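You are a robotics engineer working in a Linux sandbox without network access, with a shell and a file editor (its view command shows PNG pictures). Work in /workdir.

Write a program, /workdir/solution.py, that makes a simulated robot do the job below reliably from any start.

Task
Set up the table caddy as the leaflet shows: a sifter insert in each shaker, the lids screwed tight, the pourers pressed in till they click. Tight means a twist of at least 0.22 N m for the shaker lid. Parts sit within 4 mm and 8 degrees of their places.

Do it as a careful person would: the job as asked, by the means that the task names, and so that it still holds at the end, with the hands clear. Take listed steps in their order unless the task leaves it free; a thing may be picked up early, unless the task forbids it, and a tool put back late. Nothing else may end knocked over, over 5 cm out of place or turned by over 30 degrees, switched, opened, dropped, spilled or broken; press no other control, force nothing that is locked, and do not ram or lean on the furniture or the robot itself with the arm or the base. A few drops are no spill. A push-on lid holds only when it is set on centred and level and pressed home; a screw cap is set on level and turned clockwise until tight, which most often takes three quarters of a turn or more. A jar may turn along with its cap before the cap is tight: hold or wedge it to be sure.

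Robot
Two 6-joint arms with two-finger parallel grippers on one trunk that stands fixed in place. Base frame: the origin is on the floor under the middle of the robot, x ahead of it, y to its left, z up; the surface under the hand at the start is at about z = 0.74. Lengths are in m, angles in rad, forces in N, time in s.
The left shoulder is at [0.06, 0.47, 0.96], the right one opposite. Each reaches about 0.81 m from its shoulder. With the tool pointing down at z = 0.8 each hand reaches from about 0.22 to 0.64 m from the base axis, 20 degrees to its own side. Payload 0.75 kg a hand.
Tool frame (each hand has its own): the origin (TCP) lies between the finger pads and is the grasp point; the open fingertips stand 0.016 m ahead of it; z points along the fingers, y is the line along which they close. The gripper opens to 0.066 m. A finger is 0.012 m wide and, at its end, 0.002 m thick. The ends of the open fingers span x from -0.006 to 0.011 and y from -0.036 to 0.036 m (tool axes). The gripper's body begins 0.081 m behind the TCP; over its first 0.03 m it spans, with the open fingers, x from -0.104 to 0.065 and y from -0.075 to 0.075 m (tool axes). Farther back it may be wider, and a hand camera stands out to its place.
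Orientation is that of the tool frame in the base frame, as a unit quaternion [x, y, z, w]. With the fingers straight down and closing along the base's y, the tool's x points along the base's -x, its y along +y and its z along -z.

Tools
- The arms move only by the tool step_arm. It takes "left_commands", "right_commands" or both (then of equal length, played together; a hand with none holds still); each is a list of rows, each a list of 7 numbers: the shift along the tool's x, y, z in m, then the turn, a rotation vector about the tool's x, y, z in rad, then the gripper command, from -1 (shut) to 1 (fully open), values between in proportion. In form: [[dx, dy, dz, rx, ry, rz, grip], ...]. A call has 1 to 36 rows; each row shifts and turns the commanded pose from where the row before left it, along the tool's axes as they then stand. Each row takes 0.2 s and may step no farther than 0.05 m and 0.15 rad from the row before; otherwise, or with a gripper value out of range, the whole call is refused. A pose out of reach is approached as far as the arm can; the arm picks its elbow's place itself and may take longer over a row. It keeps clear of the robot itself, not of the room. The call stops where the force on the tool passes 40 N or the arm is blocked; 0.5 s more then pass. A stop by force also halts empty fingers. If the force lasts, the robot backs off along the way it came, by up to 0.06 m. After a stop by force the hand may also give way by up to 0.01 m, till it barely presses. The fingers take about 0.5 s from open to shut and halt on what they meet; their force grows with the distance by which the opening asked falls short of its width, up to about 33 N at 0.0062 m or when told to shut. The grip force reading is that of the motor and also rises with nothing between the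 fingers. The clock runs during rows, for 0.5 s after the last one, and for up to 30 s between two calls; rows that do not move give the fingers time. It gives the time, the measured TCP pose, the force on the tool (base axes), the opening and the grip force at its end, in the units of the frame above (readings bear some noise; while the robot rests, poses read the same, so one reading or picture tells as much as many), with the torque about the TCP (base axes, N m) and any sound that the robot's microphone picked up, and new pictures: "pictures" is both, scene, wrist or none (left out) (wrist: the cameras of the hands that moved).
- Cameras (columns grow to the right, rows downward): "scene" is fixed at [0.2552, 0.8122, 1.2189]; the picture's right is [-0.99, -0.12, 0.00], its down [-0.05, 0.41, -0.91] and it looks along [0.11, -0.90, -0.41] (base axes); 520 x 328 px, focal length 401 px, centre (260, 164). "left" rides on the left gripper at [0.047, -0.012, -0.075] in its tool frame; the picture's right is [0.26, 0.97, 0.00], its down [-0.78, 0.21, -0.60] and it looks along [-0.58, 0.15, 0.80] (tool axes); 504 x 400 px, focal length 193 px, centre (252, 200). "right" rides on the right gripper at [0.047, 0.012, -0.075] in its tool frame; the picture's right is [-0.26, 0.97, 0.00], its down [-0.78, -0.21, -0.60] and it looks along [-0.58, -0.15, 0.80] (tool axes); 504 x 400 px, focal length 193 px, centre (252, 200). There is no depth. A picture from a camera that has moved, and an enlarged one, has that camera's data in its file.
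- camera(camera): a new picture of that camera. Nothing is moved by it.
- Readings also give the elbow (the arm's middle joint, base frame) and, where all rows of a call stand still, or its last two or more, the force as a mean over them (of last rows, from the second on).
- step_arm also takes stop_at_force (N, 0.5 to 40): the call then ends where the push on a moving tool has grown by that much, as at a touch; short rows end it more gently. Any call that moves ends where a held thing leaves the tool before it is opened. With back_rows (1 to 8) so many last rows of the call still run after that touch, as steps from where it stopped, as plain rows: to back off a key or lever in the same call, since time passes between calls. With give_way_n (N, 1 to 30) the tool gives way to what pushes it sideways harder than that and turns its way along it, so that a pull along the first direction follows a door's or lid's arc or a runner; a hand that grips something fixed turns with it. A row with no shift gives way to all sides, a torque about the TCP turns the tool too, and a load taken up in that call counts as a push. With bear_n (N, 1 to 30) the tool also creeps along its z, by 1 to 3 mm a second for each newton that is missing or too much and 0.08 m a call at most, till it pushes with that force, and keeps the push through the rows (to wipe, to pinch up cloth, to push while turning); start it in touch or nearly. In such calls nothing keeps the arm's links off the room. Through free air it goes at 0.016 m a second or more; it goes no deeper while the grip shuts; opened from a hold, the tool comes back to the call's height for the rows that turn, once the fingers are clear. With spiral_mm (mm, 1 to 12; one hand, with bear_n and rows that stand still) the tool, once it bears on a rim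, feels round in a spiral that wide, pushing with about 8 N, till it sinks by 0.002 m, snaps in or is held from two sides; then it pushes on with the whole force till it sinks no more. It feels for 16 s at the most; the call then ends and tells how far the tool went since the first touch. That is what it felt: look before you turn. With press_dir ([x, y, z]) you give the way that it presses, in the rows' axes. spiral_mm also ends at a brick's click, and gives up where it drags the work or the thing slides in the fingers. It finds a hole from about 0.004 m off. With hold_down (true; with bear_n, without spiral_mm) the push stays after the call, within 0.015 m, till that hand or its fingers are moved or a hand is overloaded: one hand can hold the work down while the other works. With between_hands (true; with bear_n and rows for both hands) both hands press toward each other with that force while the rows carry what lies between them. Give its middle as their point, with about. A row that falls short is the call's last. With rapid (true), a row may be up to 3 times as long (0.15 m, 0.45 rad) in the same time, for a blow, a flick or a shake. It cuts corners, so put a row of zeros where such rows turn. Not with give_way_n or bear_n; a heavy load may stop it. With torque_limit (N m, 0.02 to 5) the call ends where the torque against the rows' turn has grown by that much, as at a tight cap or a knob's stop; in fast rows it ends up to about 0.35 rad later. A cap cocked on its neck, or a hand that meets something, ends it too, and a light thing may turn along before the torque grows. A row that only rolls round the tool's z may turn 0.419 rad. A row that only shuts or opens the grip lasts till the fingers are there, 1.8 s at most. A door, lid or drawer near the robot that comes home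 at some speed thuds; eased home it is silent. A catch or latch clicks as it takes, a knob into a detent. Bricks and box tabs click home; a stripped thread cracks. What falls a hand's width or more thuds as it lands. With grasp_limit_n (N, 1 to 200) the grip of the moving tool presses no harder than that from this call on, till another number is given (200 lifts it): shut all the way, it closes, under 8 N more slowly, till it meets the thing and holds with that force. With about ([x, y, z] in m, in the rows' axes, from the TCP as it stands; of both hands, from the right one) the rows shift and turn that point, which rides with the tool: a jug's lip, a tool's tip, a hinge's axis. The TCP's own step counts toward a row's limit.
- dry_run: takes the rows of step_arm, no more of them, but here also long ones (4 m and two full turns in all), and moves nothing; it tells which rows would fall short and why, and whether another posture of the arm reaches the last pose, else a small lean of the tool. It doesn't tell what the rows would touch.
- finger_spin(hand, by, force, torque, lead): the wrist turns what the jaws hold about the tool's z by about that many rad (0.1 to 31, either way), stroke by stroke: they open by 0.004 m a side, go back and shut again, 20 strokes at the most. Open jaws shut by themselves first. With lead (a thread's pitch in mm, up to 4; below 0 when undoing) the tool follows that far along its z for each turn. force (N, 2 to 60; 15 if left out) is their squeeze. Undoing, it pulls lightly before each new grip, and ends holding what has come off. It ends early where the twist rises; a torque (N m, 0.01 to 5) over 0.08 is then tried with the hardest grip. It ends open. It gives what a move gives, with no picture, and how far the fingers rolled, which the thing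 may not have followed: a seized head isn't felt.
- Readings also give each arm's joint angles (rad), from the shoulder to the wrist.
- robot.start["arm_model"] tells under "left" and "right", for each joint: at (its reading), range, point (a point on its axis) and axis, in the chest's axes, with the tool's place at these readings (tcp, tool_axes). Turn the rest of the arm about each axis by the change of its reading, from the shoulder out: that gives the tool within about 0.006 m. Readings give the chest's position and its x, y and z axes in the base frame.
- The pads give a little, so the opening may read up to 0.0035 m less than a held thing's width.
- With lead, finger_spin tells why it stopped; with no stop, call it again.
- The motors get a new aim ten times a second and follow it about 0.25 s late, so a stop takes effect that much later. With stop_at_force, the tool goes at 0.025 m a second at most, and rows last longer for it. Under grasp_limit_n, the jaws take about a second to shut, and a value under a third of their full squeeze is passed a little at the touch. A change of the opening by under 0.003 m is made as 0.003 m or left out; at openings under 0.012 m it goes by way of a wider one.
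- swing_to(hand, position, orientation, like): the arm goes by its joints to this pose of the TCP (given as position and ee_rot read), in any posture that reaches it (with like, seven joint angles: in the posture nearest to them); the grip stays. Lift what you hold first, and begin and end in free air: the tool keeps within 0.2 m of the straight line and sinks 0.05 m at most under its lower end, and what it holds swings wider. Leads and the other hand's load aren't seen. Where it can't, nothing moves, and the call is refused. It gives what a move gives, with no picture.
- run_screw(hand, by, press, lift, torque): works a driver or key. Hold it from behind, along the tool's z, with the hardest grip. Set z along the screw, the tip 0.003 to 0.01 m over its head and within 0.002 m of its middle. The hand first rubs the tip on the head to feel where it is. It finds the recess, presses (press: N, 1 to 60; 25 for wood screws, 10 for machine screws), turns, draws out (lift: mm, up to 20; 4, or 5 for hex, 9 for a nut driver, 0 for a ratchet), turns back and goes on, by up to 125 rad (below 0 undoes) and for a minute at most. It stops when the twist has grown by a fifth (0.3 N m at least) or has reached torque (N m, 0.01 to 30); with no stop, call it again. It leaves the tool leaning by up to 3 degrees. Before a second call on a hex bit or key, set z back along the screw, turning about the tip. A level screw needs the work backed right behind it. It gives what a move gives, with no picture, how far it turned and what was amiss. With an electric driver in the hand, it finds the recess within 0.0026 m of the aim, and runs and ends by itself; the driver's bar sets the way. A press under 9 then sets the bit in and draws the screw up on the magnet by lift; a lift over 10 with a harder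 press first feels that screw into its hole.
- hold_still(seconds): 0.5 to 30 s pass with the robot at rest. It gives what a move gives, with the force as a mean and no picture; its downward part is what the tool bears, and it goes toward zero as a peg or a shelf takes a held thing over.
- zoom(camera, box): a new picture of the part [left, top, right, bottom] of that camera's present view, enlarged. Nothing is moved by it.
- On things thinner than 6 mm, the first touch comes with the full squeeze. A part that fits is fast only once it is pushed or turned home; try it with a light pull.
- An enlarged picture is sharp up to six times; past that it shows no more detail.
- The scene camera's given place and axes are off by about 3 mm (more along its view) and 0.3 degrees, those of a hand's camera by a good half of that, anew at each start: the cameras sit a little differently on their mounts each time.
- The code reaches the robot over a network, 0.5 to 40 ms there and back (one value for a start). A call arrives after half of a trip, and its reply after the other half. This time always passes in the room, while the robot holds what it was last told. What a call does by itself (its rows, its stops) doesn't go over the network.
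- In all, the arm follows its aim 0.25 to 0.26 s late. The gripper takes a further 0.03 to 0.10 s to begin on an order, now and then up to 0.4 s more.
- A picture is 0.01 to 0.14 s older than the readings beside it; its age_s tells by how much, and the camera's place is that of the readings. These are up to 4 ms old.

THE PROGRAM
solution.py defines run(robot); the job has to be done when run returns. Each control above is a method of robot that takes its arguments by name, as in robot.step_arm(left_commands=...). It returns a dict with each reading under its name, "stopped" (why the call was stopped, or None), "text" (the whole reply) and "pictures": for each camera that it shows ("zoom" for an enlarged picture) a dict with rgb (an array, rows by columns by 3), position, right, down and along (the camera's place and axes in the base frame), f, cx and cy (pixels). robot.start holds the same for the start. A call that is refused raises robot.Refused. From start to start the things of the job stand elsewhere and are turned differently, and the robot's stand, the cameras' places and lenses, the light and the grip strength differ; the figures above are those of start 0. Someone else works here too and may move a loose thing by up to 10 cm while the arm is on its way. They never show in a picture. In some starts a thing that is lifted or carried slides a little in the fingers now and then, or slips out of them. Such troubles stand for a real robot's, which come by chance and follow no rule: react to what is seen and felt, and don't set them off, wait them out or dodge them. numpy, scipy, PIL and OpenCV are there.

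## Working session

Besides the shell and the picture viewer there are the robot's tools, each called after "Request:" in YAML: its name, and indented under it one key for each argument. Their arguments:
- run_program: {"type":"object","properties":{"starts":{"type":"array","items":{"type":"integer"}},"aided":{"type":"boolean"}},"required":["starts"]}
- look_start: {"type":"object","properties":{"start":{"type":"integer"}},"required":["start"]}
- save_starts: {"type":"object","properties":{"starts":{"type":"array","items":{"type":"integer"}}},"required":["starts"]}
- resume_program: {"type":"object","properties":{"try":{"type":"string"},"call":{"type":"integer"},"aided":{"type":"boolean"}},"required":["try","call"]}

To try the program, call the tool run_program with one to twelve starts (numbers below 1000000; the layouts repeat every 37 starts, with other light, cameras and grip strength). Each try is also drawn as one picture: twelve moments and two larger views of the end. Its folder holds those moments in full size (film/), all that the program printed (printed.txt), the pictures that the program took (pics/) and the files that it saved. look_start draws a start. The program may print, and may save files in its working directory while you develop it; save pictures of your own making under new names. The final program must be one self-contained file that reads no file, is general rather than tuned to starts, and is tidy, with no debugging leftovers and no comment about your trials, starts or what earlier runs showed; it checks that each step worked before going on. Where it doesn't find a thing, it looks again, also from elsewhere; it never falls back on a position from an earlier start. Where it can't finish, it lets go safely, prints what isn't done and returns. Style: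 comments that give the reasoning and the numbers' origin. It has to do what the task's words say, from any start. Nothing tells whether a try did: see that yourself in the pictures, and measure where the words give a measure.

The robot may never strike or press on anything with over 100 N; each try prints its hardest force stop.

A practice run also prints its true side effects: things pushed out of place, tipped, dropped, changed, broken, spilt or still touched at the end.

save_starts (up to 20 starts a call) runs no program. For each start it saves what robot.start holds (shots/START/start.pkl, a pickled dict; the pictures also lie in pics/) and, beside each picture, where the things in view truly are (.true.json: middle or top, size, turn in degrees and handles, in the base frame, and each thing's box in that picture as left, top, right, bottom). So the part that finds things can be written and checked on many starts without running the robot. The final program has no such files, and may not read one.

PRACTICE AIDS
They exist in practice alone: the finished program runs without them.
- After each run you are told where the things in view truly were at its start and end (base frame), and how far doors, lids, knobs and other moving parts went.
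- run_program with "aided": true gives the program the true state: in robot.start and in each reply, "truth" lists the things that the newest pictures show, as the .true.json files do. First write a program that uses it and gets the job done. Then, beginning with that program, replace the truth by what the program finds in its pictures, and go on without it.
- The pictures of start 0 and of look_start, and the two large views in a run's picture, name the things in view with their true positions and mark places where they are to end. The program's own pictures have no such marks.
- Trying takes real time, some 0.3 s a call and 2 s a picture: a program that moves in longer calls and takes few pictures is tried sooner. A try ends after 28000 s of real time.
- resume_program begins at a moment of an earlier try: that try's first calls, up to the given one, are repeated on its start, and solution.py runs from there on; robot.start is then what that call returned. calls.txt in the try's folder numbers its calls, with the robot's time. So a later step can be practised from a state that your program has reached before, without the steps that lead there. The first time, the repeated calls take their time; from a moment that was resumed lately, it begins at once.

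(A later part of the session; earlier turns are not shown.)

Request:
run_program:
  starts: [183,184,185,186,187,188,189,190,191,192,193,194]

```text
start 183: the program ran to its end; ended at 1762 s after 1411 calls; force stops 0; side effects: none; picture: runs/052_start183/film.png
truly, at the start (base frame, m): wooden caddy block middle [0.475, -0.02, 0.768], turned -90.0 degrees; chilli flakes shaker middle [0.545, 0.307, 0.793], turned -90.0 degrees; sifter insert middle [0.481, 0.288, 0.76], turned 81.0 degrees; oregano shaker middle [0.545, 0.171, 0.793], turned -90.0 degrees; sifter insert middle [0.472, 0.162, 0.76], turned 113.0 degrees; hard cheese shaker middle [0.592, 0.398, 0.793], turned -20.0 degrees; sifter insert middle [0.385, 0.167, 0.76], turned 104.0 degrees; salt shaker middle [0.443, 0.389, 0.793], turned -81.0 degrees; sifter insert middle [0.317, 0.057, 0.76], turned -62.0 degrees; olive oil cruet middle [0.527, -0.439, 0.815], turned 47.0 degrees; chilli oil cruet middle [0.451, -0.443, 0.815], turned 85.0 degrees; vinegar cruet middle [0.704, -0.316, 0.762], turned -156.0 degrees; toothpick pot middle [0.529, -0.24, 0.769], turned 96.0 degrees; table card middle [0.453, -0.35, 0.808], turned -90.0 degrees; shaker lid middle [0.362, 0.373, 0.764], turned 178.0 degrees; shaker lid middle [0.287, 0.205, 0.764], turned -2.0 degrees
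truly, at the end (base frame, m): wooden caddy block middle [0.474, -0.018, 0.768], turned -90.0 degrees; chilli flakes shaker middle [0.432, 0.087, 0.801], turned 178.0 degrees; oregano shaker middle [0.432, 0.017, 0.801], turned 177.0 degrees; hard cheese shaker middle [0.432, -0.053, 0.801], turned 179.0 degrees; salt shaker middle [0.431, -0.123, 0.801], turned 88.0 degrees; olive oil cruet middle [0.504, 0.087, 0.823], turned -178.0 degrees; chilli oil cruet middle [0.504, 0.017, 0.823], turned -178.0 degrees; vinegar cruet middle [0.504, -0.053, 0.823], turned -1.0 degrees; toothpick pot middle [0.493, -0.123, 0.793], turned 156.0 degrees; table card middle [0.538, -0.124, 0.812], turned 90.0 degrees; shaker lid middle [0.432, 0.087, 0.839], turned -29.0 degrees; shaker lid middle [0.432, -0.053, 0.839], turned 67.0 degrees; shaker lid middle [0.432, 0.017, 0.839], turned -54.0 degrees; shaker lid middle [0.431, -0.123, 0.839], turned 33.0 degrees; pourer middle [0.504, -0.053, 0.9], turned -91.0 degrees; pourer middle [0.504, 0.017, 0.9], turned -88.0 degrees
The caddy is set up.
t 1762 cpu 50 3 troubles

start 184: the program ran to its end; ended at 1771 s after 1450 calls; force stops 0; side effects: none; picture: runs/052_start184/film.png
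truly, at the start (base frame, m): wooden caddy block middle [0.475, -0.02, 0.768], turned -90.0 degrees; chilli flakes shaker middle [0.404, 0.294, 0.793], turned -88.0 degrees; sifter insert middle [0.465, 0.307, 0.76], turned -90.0 degrees; oregano shaker middle [0.527, 0.227, 0.793], turned 155.0 degrees; sifter insert middle [0.465, 0.171, 0.76], turned -90.0 degrees; hard cheese shaker middle [0.545, 0.375, 0.793], turned -90.0 degrees; sifter insert middle [0.614, 0.325, 0.754], turned 100.0 degrees; salt shaker middle [0.295, 0.232, 0.793], turned 100.0 degrees; sifter insert middle [0.614, 0.395, 0.754], turned 138.0 degrees; olive oil cruet middle [0.371, -0.56, 0.762], turned -144.0 degrees; chilli oil cruet middle [0.706, -0.5, 0.762], turned 114.0 degrees; vinegar cruet middle [0.597, -0.387, 0.815], turned 178.0 degrees; toothpick pot middle [0.333, -0.376, 0.785], turned -90.0 degrees; table card middle [0.453, -0.35, 0.808], turned -90.0 degrees; shaker lid middle [0.292, 0.045, 0.764], turned 97.0 degrees; shaker lid middle [0.384, 0.218, 0.764], turned -132.0 degrees
truly, at the end (base frame, m): wooden caddy block middle [0.474, -0.018, 0.768], turned -91.0 degrees; chilli flakes shaker middle [0.434, 0.087, 0.801], turned 86.0 degrees; oregano shaker middle [0.432, 0.017, 0.801], turned -4.0 degrees; hard cheese shaker middle [0.431, -0.052, 0.801], turned 87.0 degrees; salt shaker middle [0.429, -0.123, 0.801], turned 176.0 degrees; olive oil cruet middle [0.505, 0.087, 0.823], turned 88.0 degrees; chilli oil cruet middle [0.504, 0.016, 0.823], turned -179.0 degrees; vinegar cruet middle [0.503, -0.053, 0.823], turned 179.0 degrees; toothpick pot middle [0.492, -0.125, 0.793], turned -90.0 degrees; table card middle [0.535, -0.125, 0.812], turned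 -91.0 degrees; shaker lid middle [0.434, 0.087, 0.839], turned -170.0 degrees; shaker lid middle [0.432, 0.017, 0.839], turned 91.0 degrees; shaker lid middle [0.431, -0.052, 0.839], turned 78.0 degrees; shaker lid middle [0.429, -0.123, 0.839], turned -57.0 degrees; pourer middle [0.505, 0.087, 0.9], turned -87.0 degrees; pourer middle [0.504, 0.016, 0.9], turned -91.0 degrees
The caddy is set up.
t 1772 cpu 50 1 troubles

start 185: the program ran to its end; ended at 1849 s after 1420 calls; force stops 1, the hardest at 40 N; side effects: none; picture: runs/052_start185/film.png
truly, at the start (base frame, m): wooden caddy block middle [0.475, -0.07, 0.768], turned -90.0 degrees; chilli flakes shaker middle [0.545, 0.257, 0.793], turned -90.0 degrees; sifter insert middle [0.465, 0.257, 0.76], turned -90.0 degrees; oregano shaker middle [0.545, 0.121, 0.793], turned -90.0 degrees; sifter insert middle [0.481, 0.107, 0.76], turned 2.0 degrees; hard cheese shaker middle [0.369, 0.124, 0.793], turned -110.0 degrees; sifter insert middle [0.309, 0.238, 0.76], turned 98.0 degrees; salt shaker middle [0.469, 0.314, 0.793], turned 168.0 degrees; sifter insert middle [0.604, 0.26, 0.76], turned 99.0 degrees; olive oil cruet middle [0.603, -0.369, 0.815], turned 180.0 degrees; chilli oil cruet middle [0.559, -0.596, 0.762], turned -91.0 degrees; vinegar cruet middle [0.553, -0.289, 0.815], turned 76.0 degrees; toothpick pot middle [0.508, -0.273, 0.787], turned -31.0 degrees; table card middle [0.453, -0.4, 0.808], turned -90.0 degrees; shaker lid middle [0.296, 0.118, 0.764], turned -103.0 degrees; shaker lid middle [0.276, -0.026, 0.76], turned 131.0 degrees
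truly, at the end (base frame, m): wooden caddy block middle [0.474, -0.069, 0.768], turned -90.0 degrees; chilli flakes shaker middle [0.432, 0.036, 0.801], turned 178.0 degrees; oregano shaker middle [0.432, -0.033, 0.801], turned 177.0 degrees; hard cheese shaker middle [0.431, -0.104, 0.801], turned -92.0 degrees; salt shaker middle [0.431, -0.174, 0.801], turned -93.0 degrees; olive oil cruet middle [0.504, 0.036, 0.823], turned -178.0 degrees; chilli oil cruet middle [0.504, -0.034, 0.823], turned 178.0 degrees; vinegar cruet middle [0.504, -0.103, 0.823], turned 1.0 degrees; toothpick pot middle [0.493, -0.174, 0.793], turned 40.0 degrees; table card middle [0.539, -0.174, 0.812], turned -90.0 degrees; shaker lid middle [0.432, 0.036, 0.839], turned -21.0 degrees; shaker lid middle [0.431, -0.174, 0.839], turned -122.0 degrees; shaker lid middle [0.432, -0.033, 0.839], turned -163.0 degrees; shaker lid middle [0.431, -0.104, 0.839], turned -6.0 degrees; pourer middle [0.504, 0.036, 0.9], turned -91.0 degrees; pourer middle [0.504, -0.034, 0.9], turned -89.0 degrees
The caddy is set up.
t 1849 cpu 48 4 troubles

start 186: the program ran to its end; ended at 1578 s after 1241 calls; force stops 0; side effects: none; picture: runs/052_start186/film.png
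truly, at the start (base frame, m): wooden caddy block middle [0.349, -0.021, 0.768], turned -96.0 degrees; chilli flakes shaker middle [0.453, 0.246, 0.793], turned 81.0 degrees; sifter insert middle [0.447, 0.312, 0.76], turned 169.0 degrees; oregano shaker middle [0.545, 0.171, 0.793], turned -90.0 degrees; sifter insert middle [0.465, 0.171, 0.76], turned -90.0 degrees; hard cheese shaker middle [0.545, 0.375, 0.793], turned -90.0 degrees; sifter insert middle [0.465, 0.375, 0.76], turned -90.0 degrees; salt shaker middle [0.522, 0.235, 0.793], turned 172.0 degrees; sifter insert middle [0.315, 0.309, 0.76], turned -60.0 degrees; olive oil cruet middle [0.558, -0.347, 0.815], turned 13.0 degrees; chilli oil cruet middle [0.31, -0.253, 0.815], turned 15.0 degrees; vinegar cruet middle [0.404, -0.443, 0.815], turned 134.0 degrees; toothpick pot middle [0.427, -0.272, 0.789], turned -145.0 degrees; table card middle [0.453, -0.35, 0.808], turned -90.0 degrees; shaker lid middle [0.309, 0.431, 0.759], turned -138.0 degrees; shaker lid middle [0.385, 0.171, 0.764], turned -90.0 degrees
truly, at the end (base frame, m): wooden caddy block middle [0.348, -0.021, 0.768], turned -97.0 degrees; chilli flakes shaker middle [0.318, 0.088, 0.801], turned -98.0 degrees; oregano shaker middle [0.31, 0.018, 0.801], turned 171.0 degrees; hard cheese shaker middle [0.302, -0.052, 0.801], turned 82.0 degrees; salt shaker middle [0.294, -0.121, 0.801], turned 171.0 degrees; olive oil cruet middle [0.39, 0.08, 0.823], turned -7.0 degrees; chilli oil cruet middle [0.382, 0.01, 0.823], turned -7.0 degrees; vinegar cruet middle [0.374, -0.06, 0.823], turned 85.0 degrees; toothpick pot middle [0.355, -0.129, 0.793], turned 104.0 degrees; table card middle [0.402, -0.132, 0.812], turned -97.0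 degrees; shaker lid middle [0.294, -0.121, 0.839], turned -46.0 degrees; shaker lid middle [0.31, 0.018, 0.839], turned -144.0 degrees; shaker lid middle [0.302, -0.052, 0.839], turned -62.0 degrees; shaker lid middle [0.318, 0.088, 0.839], turned 55.0 degrees; pourer middle [0.39, 0.08, 0.9], turned -93.0 degrees; pourer middle [0.374, -0.06, 0.9], turned -98.0 degrees
The caddy is set up.
t 1578 cpu 30 3 troubles

start 187: the program ran to its end; ended at 1848 s after 1453 calls; force stops 0; side effects: none; picture: runs/052_start187/film.png
truly, at the start (base frame, m): wooden caddy block middle [0.45, 0.028, 0.768], turned -5.0 degrees; chilli flakes shaker middle [0.545, 0.307, 0.793], turned -90.0 degrees; sifter insert middle [0.465, 0.307, 0.76], turned -90.0 degrees; oregano shaker middle [0.545, 0.171, 0.793], turned -90.0 degrees; sifter insert middle [0.465, 0.171, 0.76], turned -90.0 degrees; hard cheese shaker middle [0.545, 0.375, 0.793], turned -90.0 degrees; sifter insert middle [0.465, 0.375, 0.76], turned -90.0 degrees; salt shaker middle [0.653, 0.261, 0.762], turned 0.0 degrees; sifter insert middle [0.383, 0.235, 0.76], turned -67.0 degrees; olive oil cruet middle [0.562, -0.187, 0.815], turned 129.0 degrees; chilli oil cruet middle [0.46, -0.443, 0.815], turned -169.0 degrees; vinegar cruet middle [0.286, -0.323, 0.815], turned 33.0 degrees; toothpick pot middle [0.324, -0.403, 0.785], turned -41.0 degrees; table card middle [0.453, -0.35, 0.808], turned -90.0 degrees; shaker lid middle [0.332, 0.319, 0.764], turned 7.0 degrees; shaker lid middle [0.385, 0.171, 0.764], turned -90.0 degrees
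truly, at the end (base frame, m): wooden caddy block middle [0.449, 0.028, 0.768], turned -5.0 degrees; chilli flakes shaker middle [0.341, -0.004, 0.801], turned -96.0 degrees; oregano shaker middle [0.411, -0.01, 0.801], turned -98.0 degrees; hard cheese shaker middle [0.48, -0.017, 0.801], turned -7.0 degrees; salt shaker middle [0.55, -0.023, 0.801], turned -7.0 degrees; olive oil cruet middle [0.348, 0.068, 0.823], turned 175.0 degrees; chilli oil cruet middle [0.418, 0.061, 0.823], turned -6.0 degrees; vinegar cruet middle [0.487, 0.055, 0.823], turned 172.0 degrees; toothpick pot middle [0.555, 0.039, 0.793], turned 0.0 degrees; table card middle [0.56, 0.082, 0.812], turned 175.0 degrees; shaker lid middle [0.411, -0.01, 0.839], turned -169.0 degrees; shaker lid middle [0.341, -0.004, 0.839], turned 91.0 degrees; shaker lid middle [0.55, -0.023, 0.839], turned 9.0 degrees; shaker lid middle [0.48, -0.017, 0.839], turned 132.0 degrees; pourer middle [0.348, 0.068, 0.9], turned -7.0 degrees; pourer middle [0.487, 0.055, 0.9], turned -5.0 degrees
The caddy is set up.
t 1848 cpu 42 2 troubles

start 188: the program ran to its end; ended at 2469 s after 2210 calls; force stops 20, the hardest at 40 N; side effects: none; picture: runs/052_start188/film.png
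truly, at the start (base frame, m): wooden caddy block middle [0.558, -0.014, 0.768], turned -89.0 degrees; chilli flakes shaker middle [0.622, 0.314, 0.793], turned -89.0 degrees; sifter insert middle [0.542, 0.312, 0.76], turned -89.0 degrees; oregano shaker middle [0.625, 0.178, 0.793], turned -89.0 degrees; sifter insert middle [0.545, 0.176, 0.76], turned -89.0 degrees; hard cheese shaker middle [0.402, 0.206, 0.793], turned -89.0 degrees; sifter insert middle [0.691, 0.26, 0.754], turned -15.0 degrees; salt shaker middle [0.399, 0.312, 0.793], turned -143.0 degrees; sifter insert middle [0.427, 0.149, 0.76], turned 77.0 degrees; olive oil cruet middle [0.469, -0.55, 0.768], turned -179.0 degrees; chilli oil cruet middle [0.376, -0.256, 0.815], turned 162.0 degrees; vinegar cruet middle [0.799, -0.313, 0.762], turned 2.0 degrees; toothpick pot middle [0.662, -0.4, 0.785], turned -126.0 degrees; table card middle [0.541, -0.345, 0.808], turned -89.0 degrees; shaker lid middle [0.383, 0.073, 0.764], turned -166.0 degrees; shaker lid middle [0.481, 0.24, 0.764], turned -48.0 degrees
truly, at the end (base frame, m): wooden caddy block middle [0.605, -0.013, 0.768], turned -81.0 degrees; chilli flakes shaker middle [0.547, 0.084, 0.801], turned -171.0 degrees; oregano shaker middle [0.558, 0.015, 0.801], turned -79.0 degrees; hard cheese shaker middle [0.569, -0.055, 0.801], turned -171.0 degrees; salt shaker middle [0.581, -0.124, 0.801], turned 99.0 degrees; olive oil cruet middle [0.469, -0.55, 0.768], turned -179.0 degrees; chilli oil cruet middle [0.569, 0.199, 0.815], turned -83.0 degrees; vinegar cruet middle [0.799, -0.313, 0.762], turned 2.0 degrees; toothpick pot middle [0.662, -0.4, 0.785], turned -126.0 degrees; table card middle [0.54, -0.345, 0.808], turned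 -89.0 degrees; shaker lid middle [0.547, 0.084, 0.839], turned 72.0 degrees; shaker lid middle [0.481, 0.24, 0.764], turned -48.0 degrees; shaker lid middle [0.558, 0.015, 0.839], turned 68.0 degrees; shaker lid middle [0.581, -0.124, 0.839], turned 68.0 degrees; pourer middle [0.461, -0.226, 0.791], turned -89.0 degrees; pourer middle [0.463, -0.296, 0.791], turned -89.0 degrees
Not done: insert of the cheese, lid of the cheese, toothpicks, card, olive oil, chilli oil, vinegar, pourer of the olive oil, pourer of the chilli oil, pourer of the vinegar.
t 2469 cpu 97 32 troubles

start 189: the program ran to its end; ended at 1740 s after 1372 calls; force stops 0; side effects: none; picture: runs/052_start189/film.png
truly, at the start (base frame, m): wooden caddy block middle [0.475, -0.02, 0.768], turned -90.0 degrees; chilli flakes shaker middle [0.545, 0.307, 0.793], turned -90.0 degrees; sifter insert middle [0.487, 0.309, 0.76], turned -3.0 degrees; oregano shaker middle [0.545, 0.171, 0.793], turned -90.0 degrees; sifter insert middle [0.446, 0.203, 0.76], turned 21.0 degrees; hard cheese shaker middle [0.513, 0.389, 0.793], turned -16.0 degrees; sifter insert middle [0.275, 0.289, 0.754], turned 165.0 degrees; salt shaker middle [0.545, 0.239, 0.793], turned -90.0 degrees; sifter insert middle [0.372, 0.353, 0.76], turned 31.0 degrees; olive oil cruet middle [0.537, -0.425, 0.815], turned -24.0 degrees; chilli oil cruet middle [0.697, -0.235, 0.762], turned -76.0 degrees; vinegar cruet middle [0.541, -0.217, 0.815], turned -16.0 degrees; toothpick pot middle [0.417, -0.455, 0.785], turned -107.0 degrees; table card middle [0.453, -0.35, 0.808], turned -90.0 degrees; shaker lid middle [0.313, 0.19, 0.764], turned 150.0 degrees; shaker lid middle [0.385, 0.171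, 0.764], turned -90.0 degrees
truly, at the end (base frame, m): wooden caddy block middle [0.473, -0.018, 0.768], turned -90.0 degrees; chilli flakes shaker middle [0.432, 0.087, 0.801], turned 87.0 degrees; oregano shaker middle [0.431, 0.017, 0.801], turned -92.0 degrees; hard cheese shaker middle [0.431, -0.053, 0.801], turned 177.0 degrees; salt shaker middle [0.43, -0.123, 0.801], turned 177.0 degrees; olive oil cruet middle [0.504, 0.087, 0.823], turned 180.0 degrees; chilli oil cruet middle [0.504, 0.017, 0.823], turned -88.0 degrees; vinegar cruet middle [0.503, -0.053, 0.823], turned -90.0 degrees; toothpick pot middle [0.492, -0.124, 0.793], turned -109.0 degrees; table card middle [0.536, -0.125, 0.812], turned -90.0 degrees; shaker lid middle [0.432, 0.087, 0.839], turned -136.0 degrees; shaker lid middle [0.431, -0.053, 0.839], turned -25.0 degrees; shaker lid middle [0.43, -0.123, 0.839], turned 105.0 degrees; shaker lid middle [0.431, 0.017, 0.839], turned 107.0 degrees; pourer middle [0.504, 0.017, 0.9], turned -89.0 degrees; pourer middle [0.504, 0.087, 0.9], turned -87.0 degrees
The caddy is set up.
t 1740 cpu 47 3 troubles

start 190: the program ran to its end; ended at 2426 s after 2148 calls; force stops 0; side effects: caddy lid0 on the floor; picture: runs/052_start190/film.png
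truly, at the start (base frame, m): wooden caddy block middle [0.475, -0.12, 0.768], turned -90.0 degrees; chilli flakes shaker middle [0.545, 0.207, 0.793], turned -90.0 degrees; sifter insert middle [0.397, 0.196, 0.76], turned -77.0 degrees; oregano shaker middle [0.533, 0.068, 0.793], turned 95.0 degrees; sifter insert middle [0.465, 0.071, 0.76], turned -90.0 degrees; hard cheese shaker middle [0.545, 0.275, 0.793], turned -90.0 degrees; sifter insert middle [0.363, 0.272, 0.76], turned 127.0 degrees; salt shaker middle [0.57, 0.141, 0.793], turned 177.0 degrees; sifter insert middle [0.465, 0.139, 0.76], turned -90.0 degrees; olive oil cruet middle [0.298, -0.383, 0.815], turned -46.0 degrees; chilli oil cruet middle [0.589, -0.546, 0.815], turned 162.0 degrees; vinegar cruet middle [0.288, -0.504, 0.815], turned 82.0 degrees; toothpick pot middle [0.321, -0.304, 0.785], turned -113.0 degrees; table card middle [0.453, -0.45, 0.808], turned -90.0 degrees; shaker lid middle [0.32, 0.023, 0.764], turned -127.0 degrees; shaker lid middle [0.277, -0.063, 0.761], turned 166.0 degrees
truly, at the end (base frame, m): wooden caddy block middle [0.473, -0.118, 0.768], turned -90.0 degrees; chilli flakes shaker middle [0.431, -0.012, 0.801], turned -91.0 degrees; oregano shaker middle [0.431, -0.083, 0.801], turned -3.0 degrees; sifter insert middle [0.463, -0.047, 0.788], turned -101.0 degrees; hard cheese shaker middle [0.431, -0.153, 0.801], turned 0.0 degrees; sifter insert middle [0.431, -0.223, 0.839], turned 5.0 degrees; salt shaker middle [0.431, -0.223, 0.801], turned -90.0 degrees; sifter insert middle [0.431, -0.152, 0.839], turned 15.0 degrees; olive oil cruet middle [0.504, -0.013, 0.823], turned 178.0 degrees; chilli oil cruet middle [0.503, -0.083, 0.823],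 turned 177.0 degrees; vinegar cruet middle [0.503, -0.153, 0.823], turned -1.0 degrees; toothpick pot middle [0.492, -0.224, 0.793], turned 142.0 degrees; table card middle [0.538, -0.224, 0.812], turned -90.0 degrees; shaker lid middle [0.126, -0.27, 0.01], turned -138.0 degrees; shaker lid middle [0.431, -0.083, 0.839], turned -156.0 degrees; shaker lid middle [0.52, 0.057, 0.777], turned 0.0 degrees
Not done: lid of the cheese, lid of the salt.
t 2426 cpu 54 2 troubles

start 191: the program ran to its end; ended at 1861 s after 1463 calls; force stops 0; side effects: none; picture: runs/052_start191/film.png
truly, at the start (base frame, m): wooden caddy block middle [0.497, -0.025, 0.768], turned 92.0 degrees; chilli flakes shaker middle [0.545, 0.307, 0.793], turned -90.0 degrees; sifter insert middle [0.465, 0.307, 0.76], turned -90.0 degrees; oregano shaker middle [0.545, 0.171, 0.793], turned -90.0 degrees; sifter insert middle [0.465, 0.171, 0.76], turned -90.0 degrees; hard cheese shaker middle [0.671, 0.304, 0.768], turned 93.0 degrees; sifter insert middle [0.4, 0.378, 0.76], turned 97.0 degrees; salt shaker middle [0.459, 0.234, 0.793], turned -75.0 degrees; sifter insert middle [0.546, 0.382, 0.76], turned 75.0 degrees; olive oil cruet middle [0.297, -0.323, 0.815], turned -170.0 degrees; chilli oil cruet middle [0.421, -0.432, 0.815], turned 89.0 degrees; vinegar cruet middle [0.536, -0.412, 0.815], turned 44.0 degrees; toothpick pot middle [0.525, -0.339, 0.785], turned -59.0 degrees; table card middle [0.453, -0.35, 0.808], turned -90.0 degrees; shaker lid middle [0.328, 0.276, 0.764], turned 159.0 degrees; shaker lid middle [0.308, 0.086, 0.764], turned 76.0 degrees
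truly, at the end (base frame, m): wooden caddy block middle [0.495, -0.026, 0.768], turned 91.0 degrees; chilli flakes shaker middle [0.538, -0.131, 0.801], turned 179.0 degrees; oregano shaker middle [0.537, -0.06, 0.801], turned 179.0 degrees; hard cheese shaker middle [0.536, 0.01, 0.801], turned -1.0 degrees; salt shaker middle [0.535, 0.079, 0.801], turned -91.0 degrees; olive oil cruet middle [0.466, -0.131, 0.823], turned -87.0 degrees; chilli oil cruet middle [0.465, -0.061, 0.823], turned 2.0 degrees; vinegar cruet middle [0.464, 0.009, 0.823], turned 2.0 degrees; toothpick pot middle [0.473, 0.078, 0.793], turned 61.0 degrees; table card middle [0.43, 0.079, 0.812], turned 91.0 degrees; shaker lid middle [0.535, 0.079, 0.839], turned 27.0 degrees; shaker lid middle [0.538, -0.131, 0.839], turned -11.0 degrees; shaker lid middle [0.537, -0.06, 0.839], turned -49.0 degrees; shaker lid middle [0.536, 0.01, 0.839], turned 103.0 degrees; pourer middle [0.466, -0.131, 0.9], turned 90.0 degrees; pourer middle [0.465, -0.061, 0.9], turned 88.0 degrees
The caddy is set up.
t 1861 cpu 47 2 troubles

start 192: the program ran to its end; ended at 2201 s after 1744 calls; force stops 1, the hardest at 40 N; side effects: none; picture: runs/052_start192/film.png
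truly, at the start (base frame, m): wooden caddy block middle [0.5, -0.013, 0.767], turned 2.0 degrees; chilli flakes shaker middle [0.63, 0.283, 0.793], turned -170.0 degrees; sifter insert middle [0.565, 0.307, 0.76], turned -90.0 degrees; oregano shaker middle [0.645, 0.171, 0.793], turned -90.0 degrees; sifter insert middle [0.57, 0.155, 0.76], turned 108.0 degrees; hard cheese shaker middle [0.626, 0.395, 0.793], turned 73.0 degrees; sifter insert middle [0.565, 0.375, 0.76], turned -90.0 degrees; salt shaker middle [0.755, 0.261, 0.762], turned -177.0 degrees; sifter insert middle [0.492, 0.266, 0.76], turned -61.0 degrees; olive oil cruet middle [0.491, -0.453, 0.815], turned -120.0 degrees; chilli oil cruet middle [0.695, -0.546, 0.768], turned 179.0 degrees; vinegar cruet middle [0.688, -0.301, 0.815], turned 109.0 degrees; toothpick pot middle [0.491, -0.182, 0.785], turned -159.0 degrees; table card middle [0.553, -0.35, 0.808], turned -90.0 degrees; shaker lid middle [0.492, 0.351, 0.764], turned -91.0 degrees; shaker lid middle [0.392, 0.123, 0.764], turned 172.0 degrees
truly, at the end (base frame, m): wooden caddy block middle [0.489, -0.016, 0.767], turned -1.0 degrees; chilli flakes shaker middle [0.383, -0.055, 0.799], turned 88.0 degrees; oregano shaker middle [0.452, -0.057, 0.8], turned -93.0 degrees; hard cheese shaker middle [0.522, -0.059, 0.8], turned 87.0 degrees; salt shaker middle [0.592, -0.061, 0.801], turned -4.0 degrees; olive oil cruet middle [0.384, 0.016, 0.821], turned -93.0 degrees; chilli oil cruet middle [0.454, 0.015, 0.822], turned -90.0 degrees; vinegar cruet middle [0.524, 0.013, 0.822], turned -179.0 degrees; toothpick pot middle [0.595, 0.0, 0.793], turned -56.0 degrees; table card middle [0.595, 0.048, 0.812], turned -1.0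 degrees; shaker lid middle [0.452, -0.057, 0.837], turned 168.0 degrees; shaker lid middle [0.382, -0.055, 0.837], turned 37.0 degrees; shaker lid middle [0.522, -0.059, 0.838], turned -173.0 degrees; shaker lid middle [0.592, -0.061, 0.839], turned -131.0 degrees; pourer middle [0.453, 0.015, 0.898], turned -1.0 degrees; pourer middle [0.383, 0.016, 0.898], turned -4.0 degrees
The caddy is set up.
t 2201 cpu 62 4 troubles

start 193: the program ran to its end; ended at 2091 s after 1604 calls; force stops 0; side effects: none; picture: runs/052_start193/film.png
truly, at the start (base frame, m): wooden caddy block middle [0.482, -0.083, 0.768], turned 13.0 degrees; chilli flakes shaker middle [0.595, 0.307, 0.793], turned -90.0 degrees; sifter insert middle [0.515, 0.307, 0.76], turned -90.0 degrees; oregano shaker middle [0.595, 0.171, 0.793], turned -90.0 degrees; sifter insert middle [0.451, 0.196, 0.76], turned -166.0 degrees; hard cheese shaker middle [0.445, 0.264, 0.793], turned -55.0 degrees; sifter insert middle [0.515, 0.375, 0.76], turned -90.0 degrees; salt shaker middle [0.725, 0.393, 0.762], turned 3.0 degrees; sifter insert middle [0.538, 0.233, 0.76], turned -152.0 degrees; olive oil cruet middle [0.542, -0.454, 0.815], turned 68.0 degrees; chilli oil cruet middle [0.443, -0.543, 0.768], turned -180.0 degrees; vinegar cruet middle [0.351, -0.304, 0.815], turned -126.0 degrees; toothpick pot middle [0.626, -0.513, 0.755], turned 0.0 degrees; table card middle [0.503, -0.35, 0.808], turned -90.0 degrees; shaker lid middle [0.36, 0.259, 0.764], turned -141.0 degrees; shaker lid middle [0.354, 0.162, 0.764], turned 79.0 degrees
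truly, at the end (base frame, m): wooden caddy block middle [0.481, -0.083, 0.768], turned 12.0 degrees; chilli flakes shaker middle [0.387, -0.146, 0.801], turned -80.0 degrees; oregano shaker middle [0.456, -0.132, 0.801], turned 100.0 degrees; hard cheese shaker middle [0.524, -0.117, 0.801], turned 99.0 degrees; salt shaker middle [0.593, -0.102, 0.801], turned 10.0 degrees; olive oil cruet middle [0.372, -0.076, 0.823], turned -78.0 degrees; chilli oil cruet middle [0.44, -0.061, 0.823], turned 104.0 degrees; vinegar cruet middle [0.509, -0.047, 0.823], turned -170.0 degrees; toothpick pot middle [0.58, -0.042, 0.793], turned -29.0 degrees; table card middle [0.571, 0.001, 0.812], turned 12.0 degrees; shaker lid middle [0.456, -0.132, 0.839], turned 124.0 degrees; shaker lid middle [0.387, -0.146, 0.839], turned 124.0 degrees; shaker lid middle [0.524, -0.117, 0.839], turned 169.0 degrees; shaker lid middle [0.593, -0.102, 0.839], turned 178.0 degrees; pourer middle [0.44, -0.061, 0.9], turned 11.0 degrees; pourer middle [0.372, -0.076, 0.9], turned 10.0 degrees
The caddy is set up.
t 2091 cpu 65 4 troubles

start 194: the program ran to its end; ended at 1621 s after 1317 calls; force stops 0; side effects: none; picture: runs/052_start194/film.png
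truly, at the start (base frame, m): wooden caddy block middle [0.475, -0.07, 0.768], turned -90.0 degrees; chilli flakes shaker middle [0.545, 0.257, 0.793], turned -90.0 degrees; sifter insert middle [0.444, 0.262, 0.76], turned 11.0 degrees; oregano shaker middle [0.533, 0.165, 0.793], turned 60.0 degrees; sifter insert middle [0.465, 0.121, 0.76], turned -90.0 degrees; hard cheese shaker middle [0.484, 0.326, 0.793], turned 159.0 degrees; sifter insert middle [0.614, 0.186, 0.754], turned 13.0 degrees; salt shaker middle [0.667, 0.247, 0.762], turned 72.0 degrees; sifter insert middle [0.316, 0.245, 0.76], turned -117.0 degrees; olive oil cruet middle [0.332, -0.486, 0.815], turned -167.0 degrees; chilli oil cruet middle [0.692, -0.369, 0.762], turned -6.0 degrees; vinegar cruet middle [0.29, -0.174, 0.815], turned -27.0 degrees; toothpick pot middle [0.292, -0.419, 0.785], turned -19.0 degrees; table card middle [0.453, -0.4, 0.808], turned -90.0 degrees; shaker lid middle [0.317, 0.346, 0.764], turned -46.0 degrees; shaker lid middle [0.386, 0.194, 0.764], turned -52.0 degrees
truly, at the end (base frame, m): wooden caddy block middle [0.474, -0.068, 0.768], turned -90.0 degrees; chilli flakes shaker middle [0.432, 0.037, 0.801], turned -92.0 degrees; sifter insert middle [0.432, -0.103, 0.839], turned -95.0 degrees; oregano shaker middle [0.432, -0.033, 0.801], turned -3.0 degrees; hard cheese shaker middle [0.431, -0.103, 0.801], turned -3.0 degrees; sifter insert middle [0.431, -0.173, 0.839], turned 169.0 degrees; salt shaker middle [0.431, -0.173, 0.801], turned 178.0 degrees; olive oil cruet middle [0.503, 0.037, 0.823], turned 0.0 degrees; chilli oil cruet middle [0.504, -0.033, 0.823], turned 178.0 degrees; vinegar cruet middle [0.503, -0.103, 0.823], turned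 180.0 degrees; toothpick pot middle [0.492, -0.174, 0.793], turned -141.0 degrees; table card middle [0.54, -0.172, 0.812], turned -90.0 degrees; shaker lid middle [0.431, -0.173, 0.839], turned -15.0 degrees; shaker lid middle [0.432, 0.037, 0.839], turned -156.0 degrees; shaker lid middle [0.432, -0.033, 0.839], turned -10.0 degrees; shaker lid middle [0.431, -0.103, 0.839], turned 105.0 degrees
The caddy is set up.
t 1621 cpu 50 0 troubles
```

```bash
cd /workdir; grep -E "LEG|TROUBLE|SLIDE|REFOUND|still|faint|found|EXC|ADRIFT|AGAIN" runs/052_start188/log.txt | cut -c1-190 | head -120
```

```text
196 128 found 20 []
196 128 SLIDE right [-0.038 0.000 0.000] [0.516 -0.019 0.783]
204 167 TROUBLE the fingers missed the caddy's wall
208 172 SLIDE right [-0.037 0.000 0.000] [0.515 -0.019 0.783]
212 178 TROUBLE the caddy has moved
212 178 LEG cheese left 3.325 0.045 0.044 0.3 [0.410 0.203 0.795] None [0.464 0.016 0.754]
239 212 LEG cheese right 0.2849 0.045 0.044 0.6 [0.466 0.016 0.792] cheese [0.578 -0.058 0.762]
275 257 LEG chilli flakes left 0.2224 0.045 0.044 0.45 [0.632 0.310 0.795] chilli flakes [0.554 0.079 0.762]
310 297 LEG oregano left 1.927 0.038 0.071 0.6 [0.634 0.173 0.795] oregano [0.565 0.011 0.762]
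345 332 LEG salt left 4.7 0.045 0.044 0.3 [0.408 0.309 0.795] None [0.461 0.016 0.754]
370 360 LEG salt right 1.66 0.038 0.071 0.45 [0.464 0.016 0.792] salt [0.587 -0.128 0.762]
418 414 LEG insert left 0.16 0.036 0.01311 0.45 [0.435 0.146 0.761] chilli flakes [0.554 0.079 0.833]
453 457 LEG insert left 0.5785 0.036 0.01389 0.6 [0.553 0.173 0.762] oregano [0.565 0.011 0.833]
503 514 AGAIN 0.8646 [3.5 -1.5 6.9 -7.6 -25.3 -0.0]
503 514 TROUBLE the insert sits badly
503 514 LEG insert right 0.28 0.036 0.01389 0.6 [0.569 0.010 0.846] salt [0.587 -0.127 0.833]
514 526 TROUBLE the fingers missed the insert
546 563 still insert 0.2079
546 563 faint insert 1.903 [0.642 0.019 0.771]
563 593 REFOUND insert [0.642 0.020 0.770] [0.074 0.012 -0.076] 1
563 593 LEG insert left 0.5959 0.036 0.01389 0.6 [0.551 0.309 0.762] oregano [0.565 0.011 0.833]
598 634 LEG insert left 5.045 0.036 0.01648 1.5 [0.701 0.256 0.756] None [0.468 -0.079 0.763]
625 664 LEG insert right 0.1676 0.036 0.01311 0.45 [0.465 -0.078 0.760] salt [0.587 -0.127 0.833]
866 875 found 20 []
866 875 LEG lid left 0.16 0.046 0.012 0.45 [0.391 0.070 0.764] chilli flakes [0.555 0.080 0.835]
953 1026 LEG lid left 0.5485 0.046 0.012 0.6 [0.484 0.347 0.765] oregano [0.565 0.011 0.835]
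1052 1176 LEG lid left 3.2 0.046 0.012 0.3 [0.389 0.388 0.763] None [0.443 0.031 0.754]
1077 1203 LEG lid right 0.16 0.046 0.012 0.45 [0.443 0.034 0.763] salt [0.587 -0.127 0.835]
1357 1494 found 20 []
1562 1660 found 20 []
1562 1660 LEG chilli oil right 7.516 0.0244 0.113 1.05 [0.382 -0.260 0.816] chilli oil [0.637 0.021 0.762]
1592 1698 TROUBLE stopped in row 2 (right hand): the force on the tool passed its limit at 40 N (the readings are from after the stop); the commanded pose is now the measured one
1596 1702 TROUBLE stopped in row 3 (right hand): the force on the tool passed its limit at 40 N (the readings are from after the stop); the commanded pose is now the measured one
1599 1704 TROUBLE stopped in row 3 (right hand): the force on the tool passed its limit at 40 N (the readings are from after the stop); the commanded pose is now the measured one
1602 1707 TROUBLE stopped in row 4 (right hand): the force on the tool passed its limit at 40 N (the readings are from after the stop); the commanded pose is now the measured one
1616 1723 LEG chilli oil left 4.691 0.0244 0.113 0.75 [0.462 -0.049 0.815] chilli oil [0.636 0.022 0.762]
1696 1820 TROUBLE the chilli oil does not go in
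1700 1824 TROUBLE stopped in row 3 (left hand): the force on the tool passed its limit at 40 N (the readings are from after the stop); the commanded pose is now the measured one
1703 1827 TROUBLE stopped in row 3 (left hand): the force on the tool passed its limit at 40 N (the readings are from after the stop); the commanded pose is now the measured one
1718 1846 LEG chilli oil left 6.585 0.0244 0.113 -0.9 [0.576 0.194 0.815] chilli oil [0.636 0.022 0.762]
1733 1874 ADRIFT [-1.3 -0.3 -7.9 0.5 0.7 0.1] [2.2 -11.4 2.9 8.2 -6.5 -5.5]
1736 1876 TROUBLE the chilli oil has slid in the fingers
1750 1896 LEG chilli oil left 6.287 0.0244 0.113 -0.9 [0.573 0.187 0.815] chilli oil [0.636 0.022 0.762]
1770 1930 TROUBLE the chilli oil has slid in the fingers
1774 1935 TROUBLE stopped in row 3 (left hand): the force on the tool passed its limit at 40 N (the readings are from after the stop); the commanded pose is now the measured one
1788 1951 LEG chilli oil left 6.429 0.0244 0.113 -0.9 [0.462 -0.057 0.815] chilli oil [0.636 0.022 0.762]
1817 1984 TROUBLE stopped in row 2 (left hand): the force on the tool passed its limit at 40 N (the readings are from after the stop); the commanded pose is now the measured one
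1833 2009 LEG chilli oil left 6.314 0.0244 0.113 -0.9 [0.575 0.195 0.815] chilli oil [0.637 0.022 0.762]
1907 2097 TROUBLE the chilli oil does not go in
1911 2101 TROUBLE stopped in row 3 (left hand): the force on the tool passed its limit at 40 N (the readings are from after the stop); the commanded pose is now the measured one
1926 2117 LEG chilli oil left 6.834 0.0244 0.113 0.9 [0.572 0.200 0.815] chilli oil [0.637 0.022 0.762]
2002 2207 TROUBLE the chilli oil does not go in
2006 2211 TROUBLE stopped in row 3 (left hand): the force on the tool passed its limit at 40 N (the readings are from after the stop); the commanded pose is now the measured one
2011 2216 ADRIFT [0.2 -4.6 17.6 -0.9 -1.3 -0.2] [6.1 20.0 15.2 -10.4 0.4 11.5]
2022 2226 LEG chilli oil right 7.776 0.0244 0.113 1.05 [0.468 -0.054 0.815] chilli oil [0.634 0.024 0.762]
2052 2268 TROUBLE stopped in row 2 (right hand): the force on the tool passed its limit at 40 N (the readings are from after the stop); the commanded pose is now the measured one
2055 2271 TROUBLE stopped in row 3 (right hand): the force on the tool passed its limit at 40 N (the readings are from after the stop); the commanded pose is now the measured one
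2059 2275 TROUBLE stopped in row 3 (right hand): the force on the tool passed its limit at 40 N (the readings are from after the stop); the commanded pose is now the measured one
2063 2278 TROUBLE stopped in row 3 (right hand): the force on the tool passed its limit at 40 N (the readings are from after the stop); the commanded pose is now the measured one
2067 2282 TROUBLE stopped in row 4 (right hand): the force on the tool passed its limit at 40 N (the readings are from after the stop); the commanded pose is now the measured one
2070 2285 TROUBLE stopped in row 3 (right hand): the force on the tool passed its limit at 40 N (the readings are from after the stop); the commanded pose is now the measured one
2084 2301 LEG chilli oil left 7.501 0.0244 0.113 -0.9 [0.467 -0.037 0.815] chilli oil [0.636 0.023 0.762]
2105 2336 TROUBLE the chilli oil has slid in the fingers
2119 2357 LEG chilli oil left 7.127 0.0244 0.113 -0.9 [0.573 0.189 0.815] chilli oil [0.636 0.023 0.762]
2134 2380 ADRIFT [-2.2 1.4 -8.6 0.5 0.9 -0.1] [-0.4 -4.0 -11.6 10.9 1.3 -8.2]
2180 2430 TROUBLE out of reach
2181 2430 TROUBLE out of reach
2184 2433 TROUBLE stopped in row 4 (left hand): the force on the tool passed its limit at 40 N (the readings are from after the stop); the commanded pose is now the measured one
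2187 2436 TROUBLE stopped in row 4 (left hand): the force on the tool passed its limit at 40 N (the readings are from after the stop); the commanded pose is now the measured one
2190 2438 TROUBLE stopped in row 3 (left hand): the force on the tool passed its limit at 40 N (the readings are from after the stop); the commanded pose is now the measured one
2193 2441 TROUBLE stopped in row 3 (left hand): the force on the tool passed its limit at 40 N (the readings are from after the stop); the commanded pose is now the measured one
```

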